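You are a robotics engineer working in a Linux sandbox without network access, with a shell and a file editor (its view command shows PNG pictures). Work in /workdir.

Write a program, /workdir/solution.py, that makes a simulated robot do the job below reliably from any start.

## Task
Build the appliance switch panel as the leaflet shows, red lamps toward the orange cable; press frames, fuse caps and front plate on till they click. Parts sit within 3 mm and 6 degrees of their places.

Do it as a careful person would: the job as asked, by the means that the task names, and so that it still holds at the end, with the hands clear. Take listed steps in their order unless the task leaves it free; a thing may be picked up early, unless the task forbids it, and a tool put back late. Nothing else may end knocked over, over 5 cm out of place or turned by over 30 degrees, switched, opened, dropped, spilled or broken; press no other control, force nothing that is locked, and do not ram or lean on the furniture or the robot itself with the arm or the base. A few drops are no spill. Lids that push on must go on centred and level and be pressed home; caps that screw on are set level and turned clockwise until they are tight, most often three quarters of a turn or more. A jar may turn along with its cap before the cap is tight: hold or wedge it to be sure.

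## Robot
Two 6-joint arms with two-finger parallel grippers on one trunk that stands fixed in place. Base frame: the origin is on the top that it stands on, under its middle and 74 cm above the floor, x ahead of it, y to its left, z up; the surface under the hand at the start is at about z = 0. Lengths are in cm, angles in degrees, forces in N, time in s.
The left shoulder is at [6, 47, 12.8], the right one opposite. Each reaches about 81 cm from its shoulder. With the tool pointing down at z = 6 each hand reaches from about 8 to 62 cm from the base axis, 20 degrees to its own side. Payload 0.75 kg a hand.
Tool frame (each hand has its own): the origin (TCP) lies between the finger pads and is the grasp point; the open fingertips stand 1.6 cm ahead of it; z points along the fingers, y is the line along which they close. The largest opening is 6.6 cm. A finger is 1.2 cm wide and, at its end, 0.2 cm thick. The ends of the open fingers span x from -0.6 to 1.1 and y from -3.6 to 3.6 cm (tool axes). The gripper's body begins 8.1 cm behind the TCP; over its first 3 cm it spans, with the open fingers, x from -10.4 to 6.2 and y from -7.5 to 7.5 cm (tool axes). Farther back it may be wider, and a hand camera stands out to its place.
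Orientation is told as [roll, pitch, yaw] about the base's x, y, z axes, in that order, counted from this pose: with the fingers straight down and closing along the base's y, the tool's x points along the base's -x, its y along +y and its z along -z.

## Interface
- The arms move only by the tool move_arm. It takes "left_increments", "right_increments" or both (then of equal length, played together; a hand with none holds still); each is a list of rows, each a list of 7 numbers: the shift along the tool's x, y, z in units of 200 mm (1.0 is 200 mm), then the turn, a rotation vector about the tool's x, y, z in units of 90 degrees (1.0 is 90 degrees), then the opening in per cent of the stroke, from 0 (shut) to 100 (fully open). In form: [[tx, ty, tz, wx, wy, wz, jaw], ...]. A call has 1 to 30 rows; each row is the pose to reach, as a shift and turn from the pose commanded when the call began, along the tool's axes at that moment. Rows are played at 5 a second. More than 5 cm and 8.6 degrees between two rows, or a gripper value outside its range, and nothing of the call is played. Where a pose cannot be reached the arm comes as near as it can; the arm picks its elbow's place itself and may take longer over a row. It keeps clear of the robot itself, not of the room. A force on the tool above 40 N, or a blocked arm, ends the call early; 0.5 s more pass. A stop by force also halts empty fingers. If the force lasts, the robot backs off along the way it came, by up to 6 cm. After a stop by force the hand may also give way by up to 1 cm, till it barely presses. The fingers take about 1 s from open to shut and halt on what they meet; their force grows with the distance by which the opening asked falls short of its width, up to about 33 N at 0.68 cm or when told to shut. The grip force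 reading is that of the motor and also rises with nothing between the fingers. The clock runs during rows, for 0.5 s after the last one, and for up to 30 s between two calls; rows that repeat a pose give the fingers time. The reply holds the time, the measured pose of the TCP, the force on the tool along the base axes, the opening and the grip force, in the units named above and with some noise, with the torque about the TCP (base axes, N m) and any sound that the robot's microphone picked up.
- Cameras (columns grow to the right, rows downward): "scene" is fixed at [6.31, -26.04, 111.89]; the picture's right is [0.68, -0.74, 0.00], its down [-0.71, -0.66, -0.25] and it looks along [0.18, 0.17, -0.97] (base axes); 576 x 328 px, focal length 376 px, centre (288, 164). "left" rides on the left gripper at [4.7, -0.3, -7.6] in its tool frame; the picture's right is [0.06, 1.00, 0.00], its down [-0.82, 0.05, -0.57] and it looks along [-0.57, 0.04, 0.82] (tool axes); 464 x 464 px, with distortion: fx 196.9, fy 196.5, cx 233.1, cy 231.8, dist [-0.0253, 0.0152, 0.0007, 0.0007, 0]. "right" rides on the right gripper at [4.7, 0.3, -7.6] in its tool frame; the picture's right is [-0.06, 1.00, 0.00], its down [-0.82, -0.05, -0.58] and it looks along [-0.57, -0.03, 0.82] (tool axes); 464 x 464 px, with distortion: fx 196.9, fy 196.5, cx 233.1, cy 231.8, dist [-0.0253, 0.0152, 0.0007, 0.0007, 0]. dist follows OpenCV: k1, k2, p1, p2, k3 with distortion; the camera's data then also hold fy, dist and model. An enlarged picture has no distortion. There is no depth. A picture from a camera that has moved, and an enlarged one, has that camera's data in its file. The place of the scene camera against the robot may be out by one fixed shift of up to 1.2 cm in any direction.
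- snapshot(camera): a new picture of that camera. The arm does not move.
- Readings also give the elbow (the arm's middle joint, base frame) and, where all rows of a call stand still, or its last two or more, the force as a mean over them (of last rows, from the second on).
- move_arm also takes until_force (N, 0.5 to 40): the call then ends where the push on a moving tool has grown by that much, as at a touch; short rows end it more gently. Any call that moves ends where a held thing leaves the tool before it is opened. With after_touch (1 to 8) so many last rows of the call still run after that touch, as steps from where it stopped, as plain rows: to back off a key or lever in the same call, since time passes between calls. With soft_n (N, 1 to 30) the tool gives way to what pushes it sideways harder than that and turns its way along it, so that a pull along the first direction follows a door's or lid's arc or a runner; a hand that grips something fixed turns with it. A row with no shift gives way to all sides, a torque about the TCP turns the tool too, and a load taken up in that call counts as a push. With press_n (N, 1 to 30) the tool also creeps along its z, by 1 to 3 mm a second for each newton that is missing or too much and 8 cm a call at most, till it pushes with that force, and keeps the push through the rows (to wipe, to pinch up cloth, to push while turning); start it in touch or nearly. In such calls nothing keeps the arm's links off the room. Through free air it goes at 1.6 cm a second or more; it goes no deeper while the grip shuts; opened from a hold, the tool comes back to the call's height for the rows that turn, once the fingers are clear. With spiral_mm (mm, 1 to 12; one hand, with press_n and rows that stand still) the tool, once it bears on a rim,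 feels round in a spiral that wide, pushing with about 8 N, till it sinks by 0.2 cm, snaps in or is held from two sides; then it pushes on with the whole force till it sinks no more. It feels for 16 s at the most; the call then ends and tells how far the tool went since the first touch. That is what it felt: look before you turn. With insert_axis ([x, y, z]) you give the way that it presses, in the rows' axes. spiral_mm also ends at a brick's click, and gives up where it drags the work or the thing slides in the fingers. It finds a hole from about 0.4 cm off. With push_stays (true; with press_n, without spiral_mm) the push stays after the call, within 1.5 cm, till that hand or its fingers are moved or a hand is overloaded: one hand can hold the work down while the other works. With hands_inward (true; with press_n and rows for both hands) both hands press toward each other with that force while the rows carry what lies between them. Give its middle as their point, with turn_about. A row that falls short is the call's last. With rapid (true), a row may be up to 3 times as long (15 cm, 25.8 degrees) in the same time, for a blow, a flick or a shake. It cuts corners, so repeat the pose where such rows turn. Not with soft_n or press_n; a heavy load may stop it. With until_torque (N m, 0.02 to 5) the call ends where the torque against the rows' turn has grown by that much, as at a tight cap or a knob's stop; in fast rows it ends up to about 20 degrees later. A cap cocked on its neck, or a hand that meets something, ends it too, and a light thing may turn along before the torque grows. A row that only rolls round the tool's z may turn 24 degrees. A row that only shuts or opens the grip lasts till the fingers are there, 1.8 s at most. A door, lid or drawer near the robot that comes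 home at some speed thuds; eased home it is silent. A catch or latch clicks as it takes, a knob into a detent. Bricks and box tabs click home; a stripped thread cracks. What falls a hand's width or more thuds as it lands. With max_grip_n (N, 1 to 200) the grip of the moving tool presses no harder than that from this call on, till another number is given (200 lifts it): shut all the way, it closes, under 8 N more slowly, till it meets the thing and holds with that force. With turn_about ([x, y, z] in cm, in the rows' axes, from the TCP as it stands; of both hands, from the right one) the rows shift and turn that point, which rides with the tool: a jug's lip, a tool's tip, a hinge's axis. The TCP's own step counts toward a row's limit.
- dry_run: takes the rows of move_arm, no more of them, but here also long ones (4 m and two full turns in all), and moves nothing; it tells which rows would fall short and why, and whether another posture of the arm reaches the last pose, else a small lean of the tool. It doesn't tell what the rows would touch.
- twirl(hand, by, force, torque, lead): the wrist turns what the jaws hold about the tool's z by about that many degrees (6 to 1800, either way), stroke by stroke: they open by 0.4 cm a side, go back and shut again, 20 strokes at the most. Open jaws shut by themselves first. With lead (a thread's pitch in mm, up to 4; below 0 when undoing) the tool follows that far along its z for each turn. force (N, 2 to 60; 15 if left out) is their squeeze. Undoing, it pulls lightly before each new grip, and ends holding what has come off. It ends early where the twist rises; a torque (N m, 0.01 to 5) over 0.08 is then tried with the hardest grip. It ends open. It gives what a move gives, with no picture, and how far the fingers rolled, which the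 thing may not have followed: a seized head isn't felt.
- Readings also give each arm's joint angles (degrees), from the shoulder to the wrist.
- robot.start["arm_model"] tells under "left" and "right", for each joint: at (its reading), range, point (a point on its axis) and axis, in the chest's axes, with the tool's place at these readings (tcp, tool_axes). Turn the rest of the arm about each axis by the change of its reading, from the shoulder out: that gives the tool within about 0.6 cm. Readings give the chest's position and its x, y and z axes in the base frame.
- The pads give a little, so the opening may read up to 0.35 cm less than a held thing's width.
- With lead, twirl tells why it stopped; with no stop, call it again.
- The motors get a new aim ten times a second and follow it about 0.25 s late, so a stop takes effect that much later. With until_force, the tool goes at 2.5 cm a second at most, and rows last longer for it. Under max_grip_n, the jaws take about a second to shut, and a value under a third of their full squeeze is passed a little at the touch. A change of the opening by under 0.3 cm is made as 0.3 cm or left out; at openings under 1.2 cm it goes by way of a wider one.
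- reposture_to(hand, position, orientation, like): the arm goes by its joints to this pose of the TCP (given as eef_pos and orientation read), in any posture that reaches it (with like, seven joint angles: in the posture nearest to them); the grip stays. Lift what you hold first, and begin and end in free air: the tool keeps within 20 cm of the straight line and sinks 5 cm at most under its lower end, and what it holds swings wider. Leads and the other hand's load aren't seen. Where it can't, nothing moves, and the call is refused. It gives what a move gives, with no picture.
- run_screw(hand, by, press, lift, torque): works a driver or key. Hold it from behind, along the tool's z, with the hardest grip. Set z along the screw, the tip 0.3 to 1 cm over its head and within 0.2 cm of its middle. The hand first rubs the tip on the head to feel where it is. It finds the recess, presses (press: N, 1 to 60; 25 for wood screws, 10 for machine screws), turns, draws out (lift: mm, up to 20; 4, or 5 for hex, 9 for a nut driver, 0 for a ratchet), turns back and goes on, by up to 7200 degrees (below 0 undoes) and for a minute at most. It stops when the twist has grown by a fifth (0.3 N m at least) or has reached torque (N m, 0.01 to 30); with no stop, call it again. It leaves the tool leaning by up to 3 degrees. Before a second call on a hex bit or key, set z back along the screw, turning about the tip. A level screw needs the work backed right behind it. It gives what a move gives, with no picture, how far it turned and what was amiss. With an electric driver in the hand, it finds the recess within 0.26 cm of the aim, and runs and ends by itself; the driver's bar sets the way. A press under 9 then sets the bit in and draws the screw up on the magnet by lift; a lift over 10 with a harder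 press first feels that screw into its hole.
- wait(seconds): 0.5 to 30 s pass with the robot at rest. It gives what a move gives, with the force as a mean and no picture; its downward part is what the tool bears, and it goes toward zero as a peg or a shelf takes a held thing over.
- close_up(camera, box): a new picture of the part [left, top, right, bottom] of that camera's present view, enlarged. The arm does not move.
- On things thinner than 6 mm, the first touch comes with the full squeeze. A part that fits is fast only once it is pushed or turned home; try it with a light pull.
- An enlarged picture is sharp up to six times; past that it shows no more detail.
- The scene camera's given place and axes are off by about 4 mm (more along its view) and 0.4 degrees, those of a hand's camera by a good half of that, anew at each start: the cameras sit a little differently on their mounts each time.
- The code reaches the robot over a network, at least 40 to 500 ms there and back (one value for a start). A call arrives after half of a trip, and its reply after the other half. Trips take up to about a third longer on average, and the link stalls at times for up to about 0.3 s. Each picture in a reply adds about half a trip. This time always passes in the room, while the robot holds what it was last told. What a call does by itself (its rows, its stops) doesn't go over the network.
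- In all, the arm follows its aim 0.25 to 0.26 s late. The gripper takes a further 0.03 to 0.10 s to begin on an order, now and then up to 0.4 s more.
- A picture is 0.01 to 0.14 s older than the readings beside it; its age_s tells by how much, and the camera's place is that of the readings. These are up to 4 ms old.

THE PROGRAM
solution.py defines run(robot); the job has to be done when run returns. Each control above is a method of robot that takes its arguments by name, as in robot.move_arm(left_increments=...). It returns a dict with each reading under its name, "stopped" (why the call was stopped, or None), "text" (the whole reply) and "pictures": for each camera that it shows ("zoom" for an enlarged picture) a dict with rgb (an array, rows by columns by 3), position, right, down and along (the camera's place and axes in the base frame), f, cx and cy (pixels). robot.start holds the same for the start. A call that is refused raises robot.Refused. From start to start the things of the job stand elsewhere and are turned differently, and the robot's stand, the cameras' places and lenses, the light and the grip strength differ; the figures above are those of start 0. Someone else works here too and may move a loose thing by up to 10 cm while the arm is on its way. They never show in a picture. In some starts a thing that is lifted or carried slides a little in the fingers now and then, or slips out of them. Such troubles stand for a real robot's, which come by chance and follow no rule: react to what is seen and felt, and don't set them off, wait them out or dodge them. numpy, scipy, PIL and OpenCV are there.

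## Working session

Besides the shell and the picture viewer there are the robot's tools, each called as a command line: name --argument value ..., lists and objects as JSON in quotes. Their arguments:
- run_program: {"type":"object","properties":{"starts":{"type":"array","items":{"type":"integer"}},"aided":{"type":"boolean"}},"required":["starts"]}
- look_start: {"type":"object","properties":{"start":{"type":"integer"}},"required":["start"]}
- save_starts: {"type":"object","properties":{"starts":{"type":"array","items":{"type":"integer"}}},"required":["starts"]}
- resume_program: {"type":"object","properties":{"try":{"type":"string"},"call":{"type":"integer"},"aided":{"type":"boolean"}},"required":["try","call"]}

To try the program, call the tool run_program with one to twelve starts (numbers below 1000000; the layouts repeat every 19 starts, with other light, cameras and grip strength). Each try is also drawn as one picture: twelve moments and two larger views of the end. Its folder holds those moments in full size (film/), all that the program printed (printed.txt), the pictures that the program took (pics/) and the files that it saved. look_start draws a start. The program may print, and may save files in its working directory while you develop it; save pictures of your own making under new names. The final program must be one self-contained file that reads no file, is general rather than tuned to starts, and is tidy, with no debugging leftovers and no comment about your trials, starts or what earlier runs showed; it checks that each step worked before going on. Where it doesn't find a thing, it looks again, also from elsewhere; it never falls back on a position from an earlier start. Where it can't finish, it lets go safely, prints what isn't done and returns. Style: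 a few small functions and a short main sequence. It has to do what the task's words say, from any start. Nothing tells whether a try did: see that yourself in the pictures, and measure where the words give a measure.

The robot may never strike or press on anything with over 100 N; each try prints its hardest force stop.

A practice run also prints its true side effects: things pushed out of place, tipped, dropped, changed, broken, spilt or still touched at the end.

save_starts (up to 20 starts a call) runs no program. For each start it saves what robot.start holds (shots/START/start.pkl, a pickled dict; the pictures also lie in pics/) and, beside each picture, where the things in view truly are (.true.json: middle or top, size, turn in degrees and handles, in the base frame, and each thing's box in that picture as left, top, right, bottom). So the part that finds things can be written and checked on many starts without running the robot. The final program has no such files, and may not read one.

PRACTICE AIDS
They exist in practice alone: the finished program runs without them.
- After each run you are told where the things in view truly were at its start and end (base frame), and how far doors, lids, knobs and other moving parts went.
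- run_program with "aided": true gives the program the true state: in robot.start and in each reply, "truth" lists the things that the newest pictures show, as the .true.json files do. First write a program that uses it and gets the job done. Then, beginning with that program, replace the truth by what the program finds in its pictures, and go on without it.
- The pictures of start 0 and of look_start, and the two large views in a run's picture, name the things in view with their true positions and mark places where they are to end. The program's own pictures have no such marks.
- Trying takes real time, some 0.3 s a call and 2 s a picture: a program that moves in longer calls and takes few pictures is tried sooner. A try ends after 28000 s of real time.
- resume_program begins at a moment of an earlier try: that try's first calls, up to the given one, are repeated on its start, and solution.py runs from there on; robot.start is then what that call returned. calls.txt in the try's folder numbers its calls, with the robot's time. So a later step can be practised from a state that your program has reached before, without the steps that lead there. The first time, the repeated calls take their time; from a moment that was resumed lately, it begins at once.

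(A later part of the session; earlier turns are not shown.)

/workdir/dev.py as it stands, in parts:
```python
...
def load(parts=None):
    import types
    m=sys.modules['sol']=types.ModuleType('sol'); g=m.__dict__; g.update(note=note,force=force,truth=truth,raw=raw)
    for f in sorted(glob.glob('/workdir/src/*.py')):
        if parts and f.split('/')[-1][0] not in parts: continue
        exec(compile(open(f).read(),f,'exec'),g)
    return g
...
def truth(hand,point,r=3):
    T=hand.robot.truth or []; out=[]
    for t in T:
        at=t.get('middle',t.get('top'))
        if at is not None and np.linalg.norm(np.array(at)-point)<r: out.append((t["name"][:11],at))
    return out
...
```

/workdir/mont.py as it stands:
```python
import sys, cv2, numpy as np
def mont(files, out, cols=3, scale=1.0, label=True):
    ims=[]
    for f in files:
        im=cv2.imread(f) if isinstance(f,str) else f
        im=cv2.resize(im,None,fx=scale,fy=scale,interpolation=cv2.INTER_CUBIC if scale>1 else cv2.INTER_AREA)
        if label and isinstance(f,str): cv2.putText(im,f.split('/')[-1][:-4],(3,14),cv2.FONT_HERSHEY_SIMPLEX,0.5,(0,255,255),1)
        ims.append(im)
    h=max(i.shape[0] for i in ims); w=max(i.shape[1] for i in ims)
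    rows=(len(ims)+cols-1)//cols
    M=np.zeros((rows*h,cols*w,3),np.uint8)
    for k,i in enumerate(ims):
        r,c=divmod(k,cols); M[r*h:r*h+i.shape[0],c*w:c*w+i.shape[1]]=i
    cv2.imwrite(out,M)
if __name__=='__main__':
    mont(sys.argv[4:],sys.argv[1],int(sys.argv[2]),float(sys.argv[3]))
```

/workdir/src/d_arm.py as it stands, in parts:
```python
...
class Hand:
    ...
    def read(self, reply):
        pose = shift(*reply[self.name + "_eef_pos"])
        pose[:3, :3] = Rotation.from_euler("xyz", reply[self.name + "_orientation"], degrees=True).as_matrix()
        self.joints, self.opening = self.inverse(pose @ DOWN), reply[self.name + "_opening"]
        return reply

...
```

```bash
cd /workdir; cat src/g_grips.py src/h_plan.py src/i_job.py; cat /tmp/t1.py
```

```text
# ---------------------------------------------------------------- where the gripper fits

FINGER_DOTS = np.array([(x, y, 1.6 - back) for back in (0, .3, .6, 1, 1.4, 1.9, 2.5, 3.2, 4.1, 5.5, 7.5)
                        for x in np.linspace(-.3 - .33 * back, .85 + .2 * back, 4) for y in (.02 * back, .2 + .42 * back)])
BODY_DOTS = np.array([(x, y, -8.1) for x in np.linspace(-10.4, 6.2, 10) for y in np.linspace(-7.5, 7.5, 9)] +
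                     [(x, y, z) for x in (-10.4, 0, 6.2) for y in (-7.5, 0, 7.5) for z in (-11, -16)] +
                     [(x, y, -7) for x in (3.5, 6.2) for y in (-1.5, 1.5)])


class Grip:
    """A way to hold a part: the tool's pose in the part's frame, and the width between the fingers."""

    def __init__(self, point, yaw, tilt, width, cost=0.0):
        lift = 0.55 * abs(np.sin(np.radians(tilt)))
        self.pose = shift(*point) @ shift(z=lift) @ turn(z=yaw) @ turn(y=tilt) @ DOWN @ shift(*-TIP)
        self.yaw, self.tilt, self.width, self.cost = yaw, tilt, width, cost + (tilt / 20) ** 2


def grips(spots, yaws, width, tilts, cost=0.0):
    return [Grip(spot, yaw, tilt, width, cost) for spot in spots for yaw in yaws
            for tilt in range(tilts[0], tilts[1] + 1, 6)]


ALONG, ACROSS, ROUND = (-90, 90), (0, 180), range(0, 360, 15)
MODULE_GRIPS = grips([(0, 0, 2.62)], ALONG, 3.17, (-54, 54)) + grips([(0, 0, 2.62)], ACROSS, 2.0, (-54, 54), 1)
GRIPS = {"frame": grips([(0, 0, -.2)], ALONG, 5.7, (-36, 36)) +
         grips([(x, y, -.2) for x in (-2.455, 2.455) for y in (-1.27, 1.27)], ALONG, .79, (-30, 30), 1.5),
         "plate": grips([(0, y, .75) for y in (-1.27, 1.27)], ALONG, 2.6, (-36, 36)),
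         "cap": grips([(0, 0, .6)], ROUND, 1.56, (-54, 0)),
         "fuse": grips([(0, 0, 1.75)], ROUND, .6, (-54, 0)),
         **{name: MODULE_GRIPS for name in KINDS if name.endswith(("switch", "module"))}}


class Room:
    """Measures how clear of a scene the gripper is."""

    def __init__(self, scene):
        planes = [solid.planes @ inv(pose) for solid, pose in scene]
        self.starts = np.cumsum([0] + [len(p) for p in planes[:-1]])
        self.planes = np.concatenate(planes).astype(np.float32)

    def depth(self, points):
        """About how far each point is outside the scene."""
        heights = self.planes[:, :3] @ np.float32(points).T + self.planes[:, 3:]
        return np.maximum.reduceat(heights, self.starts).min(0)

    def gap(self, pose, opening):
        """What is left of the gripper's clearance after a margin that grows toward the wrist."""
        side = FINGER_DOTS + (0, opening / 2, 0)
        dots = np.r_[side, side * (1, -1, 1), BODY_DOTS]
        return (self.depth(apply(pose, dots)) - 0.07 * (1.6 - dots[:, 2])).min()
# ---------------------------------------------------------------- choosing how to move a part

SPOTS = [(x, y) for x in (13, 24, 28, 32, 36, 40, 44) for y in range(-44, 45, 4)]
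RING = np.array([(r * np.cos(a), r * np.sin(a), 0) for r in (0.3, 0.65, 1) for a in np.arange(16) * np.pi / 8])
RELAY_COST = 3.0


class Seat:
    """A place in the box. On its way down a part first meets something at the height entry above it, and it is
    let go at the height drop. If it has to click, spread tells how far apart the fingers are that press it."""

    def __init__(self, family, place, entry, drop=0.0, spread=None, colour=None):
        self.kind, self.pose, self.colour = KINDS[family], shift(*place), colour
        self.entry, self.drop, self.spread = entry, drop, spread
        self.name = f"{colour or ''} {family} at x {place[0]}, y {place[1]} in the box".strip()

    def fits(self, part):
        return not part.seated and part.kind.family == self.kind.family and part.colour in (None, self.colour)


class Move:
    """One pick and place. Its target is in the box's frame if it is the seat, else in the base frame."""

    def __init__(self, cost, hand, grip, target, final):
        self.cost, self.hand, self.grip, self.target, self.final = cost, hand, grip, target, final


class Planner:
    """Finds the easiest way of a part to its seat, if need be by way of a free spot where it is gripped anew."""

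    def __init__(self, world, part):
        self.world, self.part, self.kind = world, part, part.kind
        self.room, self.known = Room(world.scene([part])), {}

    def strain(self, hand, grip, pose, play):
        """The cost of a grip on the part at a pose, with the fingers some play wider; infinite if it cannot be had."""
        tool = pose @ grip.pose
        key = hand.name, grip.width + play, np.rint(20 * tool).astype(int).tobytes()
            left = min(hand.room(p) for p in (tool, shift(z=4) @ tool, tool @ shift(z=-4)))
            gap = self.room.gap(tool, min(grip.width + play, STROKE)) if left > 3 else 0
            self.known[key] = 10 / left + 0.05 / gap if gap > 0.05 else np.inf

    def picks(self):
        options = [(self.strain(hand, grip, self.part.pose, 1.2), hand, grip)
                   for hand in self.world.hands for grip in GRIPS[self.kind.family]]
        return [(cost + grip.cost / 4, hand, grip) for cost, hand, grip in options if cost < np.inf]

    def insertions(self, seat):
        box = shift(z=seat.drop) @ self.world.box.pose
        moves = [Move(grip.cost + self.strain(hand, grip, box @ target, 0.1 if seat.drop > 1 else 0.5), hand, grip, target, True)
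                 for hand in self.world.hands for grip in GRIPS[self.kind.family]
                 for target in seat.kind.alike(seat.pose, 15)]
        return sorted((move for move in moves if move.cost < np.inf), key=lambda move: move.cost)

    def free_spots(self):
        """Level places on the board or the table with nothing on them."""
        ring = RING * (self.kind.radius + 0.8)
        for x, y in SPOTS:
            for level in (0, 1.2):
                if (self.room.depth(ring + (x, y, level + 0.7)).min() > 0.5 and
                        self.room.depth(ring + (x, y, level - 0.3)).max() < 0 and
                        all(norm(at - (x, y)) > radius + self.kind.radius for at, radius in self.world.stands)):
                    yield shift(x, y, level)

    def relays(self, picks, insertions):
        """Moves that set the part down upright, each with the cost of going on from there."""
        picks = sorted(picks, key=lambda pick: pick[0])[:24]
        ways = [(0.02 * (norm(spot[:3, 3] - self.part.middle) + norm(spot[:3, 3] - self.world.box.middle)), spot)
                for spot in self.free_spots()]
        good = 0
        for way, spot in sorted(ways, key=lambda item: item[0]):
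            if good > 30:
                return
            for yaw in range(0, 360, 30):
                pose = spot @ turn(z=yaw)
                cost, hand, grip = min(((cost + self.strain(hand, grip, pose, 1.2), hand, grip)
                                        for cost, hand, grip in picks), key=lambda pick: pick[0])
                if cost < np.inf:
                    onward = min([move.cost + self.strain(move.hand, move.grip, pose, 1.2) for move in insertions[:6]] + [40])
                    good += onward < 40
                    yield Move(RELAY_COST + cost + way + onward, hand, grip, pose, False)

    def best(self, seat):
        picks, insertions = self.picks(), self.insertions(seat)
        costs = {(hand, grip): cost for cost, hand, grip in picks}
        moves = [Move(move.cost + costs[move.hand, move.grip], move.hand, move.grip, move.target, True)
                 for move in insertions if (move.hand, move.grip) in costs]
        if picks and insertions and self.kind.family != "fuse" and min(
                [move.cost for move in moves] + [np.inf]) > insertions[0].cost + RELAY_COST + 1:
            moves += self.relays(picks, insertions)
        return min(moves, key=lambda move: move.cost, default=None)
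# ---------------------------------------------------------------- handling the parts

class Load:
    """A part between the fingers, and its pose in the tool's frame."""

    def __init__(self, hand, part, grip):
        x, _, z = apply(inv(hand.pose) @ part.pose @ grip.pose, TIP) - TIP
        self.hand, self.part, self.grip, self.pose = hand, part, grip, shift(x, 0, z) @ inv(grip.pose)
        self.share = 0.5

    def measure(self):
        """Sees where the part is in the fingers, which let it slide only along their faces."""
        hand, kind, pads = self.hand, self.part.kind, self.hand.pose @ shift(*TIP)
        picture = hand.look(apply(hand.pose @ self.pose, kind.middle), 1.1 * kind.radius + 0.4)
        shape = moved(kind.shape, shift(*-TIP) @ self.pose)
        firm, slid = (Fit([picture], shape, pads, hand.fingers(), spread, reach)
                      for spread, reach in (((.15, .1, .15, .4, .5, .4), 0.3), ((.6, .1, .6, .4, 8, .4), 0.8)))
        fit = slid if firm.share < 0.7 * self.share and slid.share > firm.share + 0.08 else firm
        self.share = fit.share
        self.pose = inv(hand.pose) @ fit.pose @ shift(*-TIP) @ self.pose
        note("held", round(firm.share, 2), untwist(inv(pads) @ firm.pose), round(slid.share, 2), untwist(inv(pads) @ slid.pose), picture=picture, found=hand.pose @ self.pose, kind=kind.name, fingers=(hand.opening, hand.pose))

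    def tool_for(self, pose, height=0.0):
        return shift(z=height) @ pose @ inv(self.pose)

    def above(self, pose):
        return (self.hand.pose @ self.pose)[2, 3] - pose[2, 3]


def fuse_colour(picture, part):
    toward = picture.pose[:3, 3] - part.middle
    side = toward - part.pose[:3, 2] * (toward @ part.pose[:3, 2])
    red = picture.most("red", apply(part.pose, (0, 0, 1.6)) + 0.3 * side / norm(side), 0.12)
    note("colour", red)
    return "red" if red > 0.35 else "brown"


def pick(world, part, move, seat):
    """Goes to a part, looking at it twice more on the way, and lifts it."""
    hand, grip = world.use(move.hand), move.grip
    hand.jaw = min(grip.width + 1.4, STROKE)
    hand.travel(part.pose @ grip.pose @ shift(z=-5))
    for margin, back in ((1.0, 1.6), (0.3, 0.0)):
        pose, quality, picture = world.recognise(hand, part.kind, part.pose, [part], margin)
        change = untwist(inv(part.pose) @ pose)
        if back and quality < 0.5:
            world.lose(part, part.middle)
            raise Mishap("it is not where it was seen")
        if quality > 0.5 and (back or norm(change[:3]) < 0.5):
            part.pose = pose
        if back and seat.colour:
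            part.colour = fuse_colour(picture, part)
        if back and (norm(change[:3]) > 1.5 or norm(change[3:]) > 12 or not seat.fits(part)):
            return False
        hand.settle(part.pose @ grip.pose @ shift(z=-back), within=0.2 if back else 0.1)
    hand.set_jaw(0)
    note("shut", hand.opening, hand.miss(part.pose @ grip.pose))
    if abs(hand.opening - grip.width + 0.1) > 0.35:
        hand.set_jaw(grip.width + 1.4)
        hand.rise(5)
        raise Mishap("the fingers did not close on it")
    hand.load, part.kind = Load(hand, part, grip), KINDS[part.kind.family]
    hand.load.measure()
    hand.rise(3)
    hand.load.measure()
    return True


def let_go(hand, play):
    load, hand.load = hand.load, None
    load.part.pose = hand.pose @ load.pose
    hand.set_jaw(load.grip.width + play)
    hand.rise(4)


def set_down(world, hand, pose):
    load = hand.load
    hand.travel(load.tool_for(pose, 2.5))
    load.measure()
    hand.settle(load.tool_for(pose, 0.5), load.pose[:3, 3], 0.3)
    hand.follow(hand.line(load.tool_for(pose, -0.15)))
    let_go(hand, 1.2)
    load.part.pose = pose


def enter(world, hand, seat, target):
    """Lowers the held part into its seat, feeling for the way in if it catches."""
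    load = hand.load
    for _ in range(3):
        load.measure()
        world.track_box(hand)
        pose, foot = world.box.pose @ target, load.pose[:3, 3]
        hand.settle(load.tool_for(pose, seat.entry + 0.3), foot, 0.08, 6)
        note("over", hand.miss(load.tool_for(pose), foot), untwist(hand.pose @ inv(load.tool_for(pose)))[3:])
        hand.follow([hand.trim(load.tool_for(pose, seat.entry - 0.6), foot, FINE_JOINTS)])
        note("peck", hand.miss(load.tool_for(pose), foot), force(hand))
        if load.above(pose) < seat.entry - 0.3:
            hand.follow(hand.line(load.tool_for(pose, seat.drop - 0.15)))
            note("down", hand.miss(load.tool_for(pose), foot), force(hand))
        if load.above(pose) > seat.drop + 0.33:
            hand.feel_in(0.25 if seat.colour else 0.4)
            note("felt", hand.miss(load.tool_for(pose), foot), force(hand))
        if load.above(pose) < seat.drop + 0.4:
            return
        hand.rise(seat.entry + 1.2 - load.above(pose))
        hand.renew_aim()
    raise Mishap("it does not go in")


def cover(world, hand, seat, target):
    """Lowers the plate over the caps, as far as the fingers in its windows allow."""
    load = hand.load
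    for height in (seat.entry + 0.3, seat.drop + 0.3, seat.drop):
        load.measure()
        world.track_box(hand)
        hand.settle(load.tool_for(world.box.pose @ target, height), load.pose[:3, 3], 0.06, 6)
        note("cover", untwist(inv(world.box.pose @ target) @ hand.pose @ load.pose), force(hand))


def press_home(world, hand, seat, pose, grip):
    """Presses on the middle of a part with the fingertips; says whether it clicked."""
    tool = pose @ Grip((0, 0, seat.kind.corners[:, 2].max()), grip.yaw, grip.tilt, seat.spread).pose
    hand.set_jaw(seat.spread)
    hand.settle(shift(z=0.6) @ tool)
    hand.follow([hand.trim(shift(z=-0.1) @ tool, TIP, FINE_JOINTS)])
    note("touch", hand.miss(tool), force(hand))
    clicked = hand.press()
    note("click", clicked, hand.miss(tool))
    hand.rise(4)
    return clicked


def confirm(world, hand, part, pose):
    """Looks whether a part lies in its seat."""
    picture = hand.look(apply(pose, part.kind.middle), 1.1 * part.kind.radius + 0.5)
    fit = Fit([picture], part.kind.shape, pose, world.scene([part]) + hand.fingers(), (.2, .2, .2, 2, 2, 2), 0.3)
    off = untwist(inv(pose) @ fit.pose)
    note("seated", part.kind.name, fit.share, off, picture=picture, found=fit.pose, kind=part.kind.name, fingers=(hand.opening, hand.pose))
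    note("   truth", apply(pose, part.kind.middle), truth(hand, apply(pose, part.kind.middle), 2))
    part.pose, part.seated = pose, True


def install(world, hand, seat, target):
    part, grip = hand.load.part, hand.load.grip
    hand.travel(hand.load.tool_for(world.box.pose @ target, seat.entry + 1.2))
    (cover if seat.drop > 1 else enter)(world, hand, seat, target)
    let_go(hand, 0.3 if seat.drop > 1 else 0.7)
    hand.renew_aim()
    confirm(world, hand, part, world.box.pose @ target)
    if seat.spread is not None:
        world.track_box(hand)
        press_home(world, hand, seat, world.box.pose @ target, grip)
        world.track_box(hand)
        confirm(world, hand, part, world.box.pose @ target)


def recover(world, hand):
    """Frees a hand after a mishap."""
    load = hand.load
    if load and hand.opening < load.grip.width - 0.45:
        hand.load = None
        world.lose(load.part, hand.pose[:3, 3])
    elif load:
        raise Stuck("still held")


def fill(world, seat):
    """Brings a fitting part to a seat."""
    for _ in range(12):
        parts = sorted((part for part in world.parts if seat.fits(part)), key=lambda part: norm(part.middle - world.box.middle))
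        part, move = next(((part, move) for part in parts if (move := Planner(world, part).best(seat))), (None, None))
        if not move:
            raise Stuck("no part for it could be reached")
        note("PLAN", seat.name, part.middle, move.hand.name, move.grip.tilt, move.grip.width, move.cost, move.final, move.target[:3, 3])
        try:
            if pick(world, part, move, seat):
                if move.final:
                    return install(world, move.hand, seat, move.target)
                set_down(world, move.hand, move.target)
        except Mishap as mishap:
            note("MISHAP", mishap)
            recover(world, move.hand)
    raise Stuck("it failed too often")


LEAFLET = ([Seat("frame", (x, 0, 0), 0.92, spread=4.7) for x in (3, -3)] +
           [Seat(colour + " switch", (3, y, -1.55), 2.15) for colour, y in zip(("blue", "green", "black", "yellow"), SLOTS)] +
           [Seat("fuse module", (-3, y, -1.55), 2.15) for y in SLOTS] +
           [Seat("fuse", (-3, y, 0.9), 1.63, 0.2, colour=colour) for colour, y in zip(("brown", "red", "brown", "red"), SLOTS)] +
           [Seat("cap", (-3, y, 2.08), 1.35, spread=0) for y in SLOTS] +
           [Seat("plate", (0, 0, 0), 2.8, 1.5, spread=0)])
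import sys; sys.path.insert(0,'/workdir')
from dev import *
g=load(); globals().update({k:v for k,v in g.items() if k[0]!='_'})
from fake import Fake
import os; os.chdir('/tmp')
n,box,H,P=pickle.load(open('/workdir/runs/019_start1/survey.pkl','rb'))
w=World(Spy(Fake(1))); w.box.pose=w.bench=box
for d in P: w.parts.append(Part(KINDS[d['kind']],d['pose'])); k=w.parts[-1].kind; w.stands+=[(d['pose'][:2,3],k.radius+1)]*(k.stand>0)
for seat in LEAFLET:
    t=time.time(); part=[p for p in w.parts if seat.fits(p)][0]; m=Planner(w,part).best(seat)
    while m and not m.final:
        print('  relay',m.hand.name,m.grip.tilt,m.grip.width,round(m.cost,1),m.target[:3,3],round(heading(m.target))); part.pose=m.target; m=Planner(w,part).best(seat)
    print(seat.name,part.middle,m and (m.hand.name,m.grip.tilt,m.grip.width,round(m.cost,1)),round(time.time()-t,1))
    part.pose=box@seat.pose; part.seated=True; part.kind=seat.kind
```

```bash
cd /workdir; python3 - <<'E'
s=open('dev.py').read()
s=s.replace("at=t.get('middle',t.get('top'))","at=t.get('centre',t.get('middle',t.get('top')))").replace('out.append((t["name"][:11],at))','out.append((t["name"][:11],at,t.get("yaw"),t.get("tilt")))')
open('dev.py','w').write(s)
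E
cat resume.txt; : > resume.txt; ls runs | tail -5; cat slides.py; cat nv.py; df -h . | tail -1; grep -i -m3 plate truth_all.txt; python3 -c "
import json,glob
f=sorted(glob.glob('shots/1/pics/*scene*.true.json'))[0]
j=json.load(open(f)); j=j if isinstance(j,list) else j.get('things',j)
for t in j[:30]: print({k:v for k,v in t.items() if k!='box'})
" | cut -c1-230
```

```text
024_start1
025_start1
025_start14
025_start16
025_start17
"""dev: change of the in-hand pose between looks"""
import sys; sys.path.insert(0,'/workdir')
from dev import *
import os
g=load('a'); globals().update({k:v for k,v in g.items() if k[0]!='_'})
for run in sorted(glob.glob('runs/'+sys.argv[1])):
    prev=None; out=[]
    for n in range(len(os.listdir(f'{run}/notes'))):
        k=pickle.load(open(f'{run}/notes/{n:03d}.pkl','rb'))
        if k['text'].startswith('held'):
            M=inv(k['fingers'][1])@k['pose']; M[:3,3]=(4.7,0,-7.6); H=shift(-.27,0,-1.6)@M@inv(k['pose'])@k['found']
            if prev is not None:
                d=untwist(H@inv(prev))
                if norm(d[:3])>float(sys.argv[2]) or norm(d[3:])>2: out.append(f"  #{n} {k['kind']} {d}")
            prev=H
        elif k['text'].startswith('rec'): prev=None
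    print(run); print('\n'.join(out))
"""dev: python3 nv.py run cols scale n1 n2 ... -> pics/m.png"""
import sys; sys.path.insert(0,'/workdir')
from dev import *
from mont import mont
g=load(); globals().update(g)
run=glob.glob('runs/'+sys.argv[1])[0]; ims=[]
for a in sys.argv[4:]:
    r=run
    if ':' in a: r,a=a.split(':'); r=glob.glob('runs/'+r)[0]
    p,k=getnote(g,r,int(a))
    oth=placed(fingers(k['fingers'][0]),k['fingers'][1]) if 'fingers' in k else []
    items=[(KINDS[k['kind']].shape,k['found'])] if 'found' in k else []
    items+=[(KINDS[n].shape,P) for n,P in k.get('items',[])]
    im=draw(g,p,items,oth,step=8); cv2.putText(im,a,(3,20),0,.7,(0,255,255),2); ims.append(im)
mont(ims,'pics/m.png',int(sys.argv[2]),float(sys.argv[3]))
/dev/vda        252G  3.0G   79G   4% /
    front plate [45.5, -32.5, 3.9] [14.6, 14.6, 1.3] -90.0 0 [3.2, 4.5] 
    front plate [45.5, -32.5, 3.9] [14.6, 14.6, 1.3] -90.0 0 [3.2, 4.5] 
    front plate [45.5, -42.5, 3.9] [14.6, 14.6, 1.3] -90.0 0 [3.2, 4.5] 
{'name': 'fridge switch module', 'centre': [14.1, -5.8, 1.9], 'size': [2.5, 5.0, 3.7], 'yaw': 131.0, 'tilt': 0, 'foot_top_z': [0.0, 3.7]}
{'name': 'fuse module', 'centre': [34.3, -14.0, 3.3], 'size': [2.5, 5.0, 4.1], 'yaw': -86.0, 'tilt': 0, 'foot_top_z': [1.2, 5.3]}
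{'name': 'cartridge fuse', 'centre': [23.0, -15.1, 2.5], 'size': [0.6, 0.6, 2.5], 'yaw': -90.0, 'tilt': 0, 'foot_top_z': [1.2, 3.7]}
{'name': 'hood switch module', 'centre': [24.8, 28.1, 3.1], 'size': [2.5, 5.0, 3.7], 'yaw': -105.0, 'tilt': 0, 'foot_top_z': [1.2, 4.9]}
{'name': 'fuse module', 'centre': [33.6, -25.5, 3.3], 'size': [2.5, 5.0, 4.1], 'yaw': -49.0, 'tilt': 0, 'foot_top_z': [1.2, 5.3]}
{'name': 'washer switch module', 'centre': [22.9, 17.2, 3.1], 'size': [2.5, 5.0, 3.7], 'yaw': -27.0, 'tilt': 0, 'foot_top_z': [1.2, 4.9]}
{'name': 'fuse module', 'centre': [44.0, -22.5, 3.3], 'size': [2.5, 5.0, 4.1], 'yaw': 93.0, 'tilt': 0, 'foot_top_z': [1.2, 5.3]}
{'name': 'fuse module', 'centre': [33.5, -36.6, 3.3], 'size': [2.5, 5.0, 4.1], 'yaw': -65.0, 'tilt': 0, 'foot_top_z': [1.2, 5.3]}
{'name': 'grid frame', 'centre': [45.5, 22.0, 2.3], 'size': [13.4, 5.7, 0.6], 'yaw': -90.0, 'tilt': 0, 'foot_top_z': [2.0, 2.6]}
{'name': 'grid frame', 'centre': [36.7, 22.0, 2.3], 'size': [13.4, 5.7, 0.6], 'yaw': -90.0, 'tilt': 0, 'foot_top_z': [2.0, 2.6]}
{'name': 'fuse cap', 'centre': [27.7, -14.0, 2.1], 'size': [1.6, 1.6, 1.7], 'yaw': -90.0, 'tilt': 0, 'foot_top_z': [1.2, 2.9]}
{'name': 'fuse cap', 'centre': [27.7, -19.2, 2.1], 'size': [1.6, 1.6, 1.7], 'yaw': -90.0, 'tilt': 0, 'foot_top_z': [1.2, 2.9]}
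{'name': 'fuse cap', 'centre': [27.7, -24.4, 2.1], 'size': [1.6, 1.6, 1.7], 'yaw': -90.0, 'tilt': 0, 'foot_top_z': [1.2, 2.9]}
{'name': 'fuse cap', 'centre': [27.7, -29.6, 2.1], 'size': [1.6, 1.6, 1.7], 'yaw': -90.0, 'tilt': 0, 'foot_top_z': [1.2, 2.9]}
{'name': 'front plate', 'centre': [45.5, -32.5, 3.9], 'size': [14.6, 14.6, 1.3], 'yaw': -90.0, 'tilt': 0, 'foot_top_z': [3.2, 4.5]}
{'name': 'switch box', 'centre': [34.5, 1.0, 4.3], 'size': [21.0, 21.0, 6.3], 'yaw': -90.0, 'tilt': 0, 'foot_top_z': [1.2, 7.5]}
```

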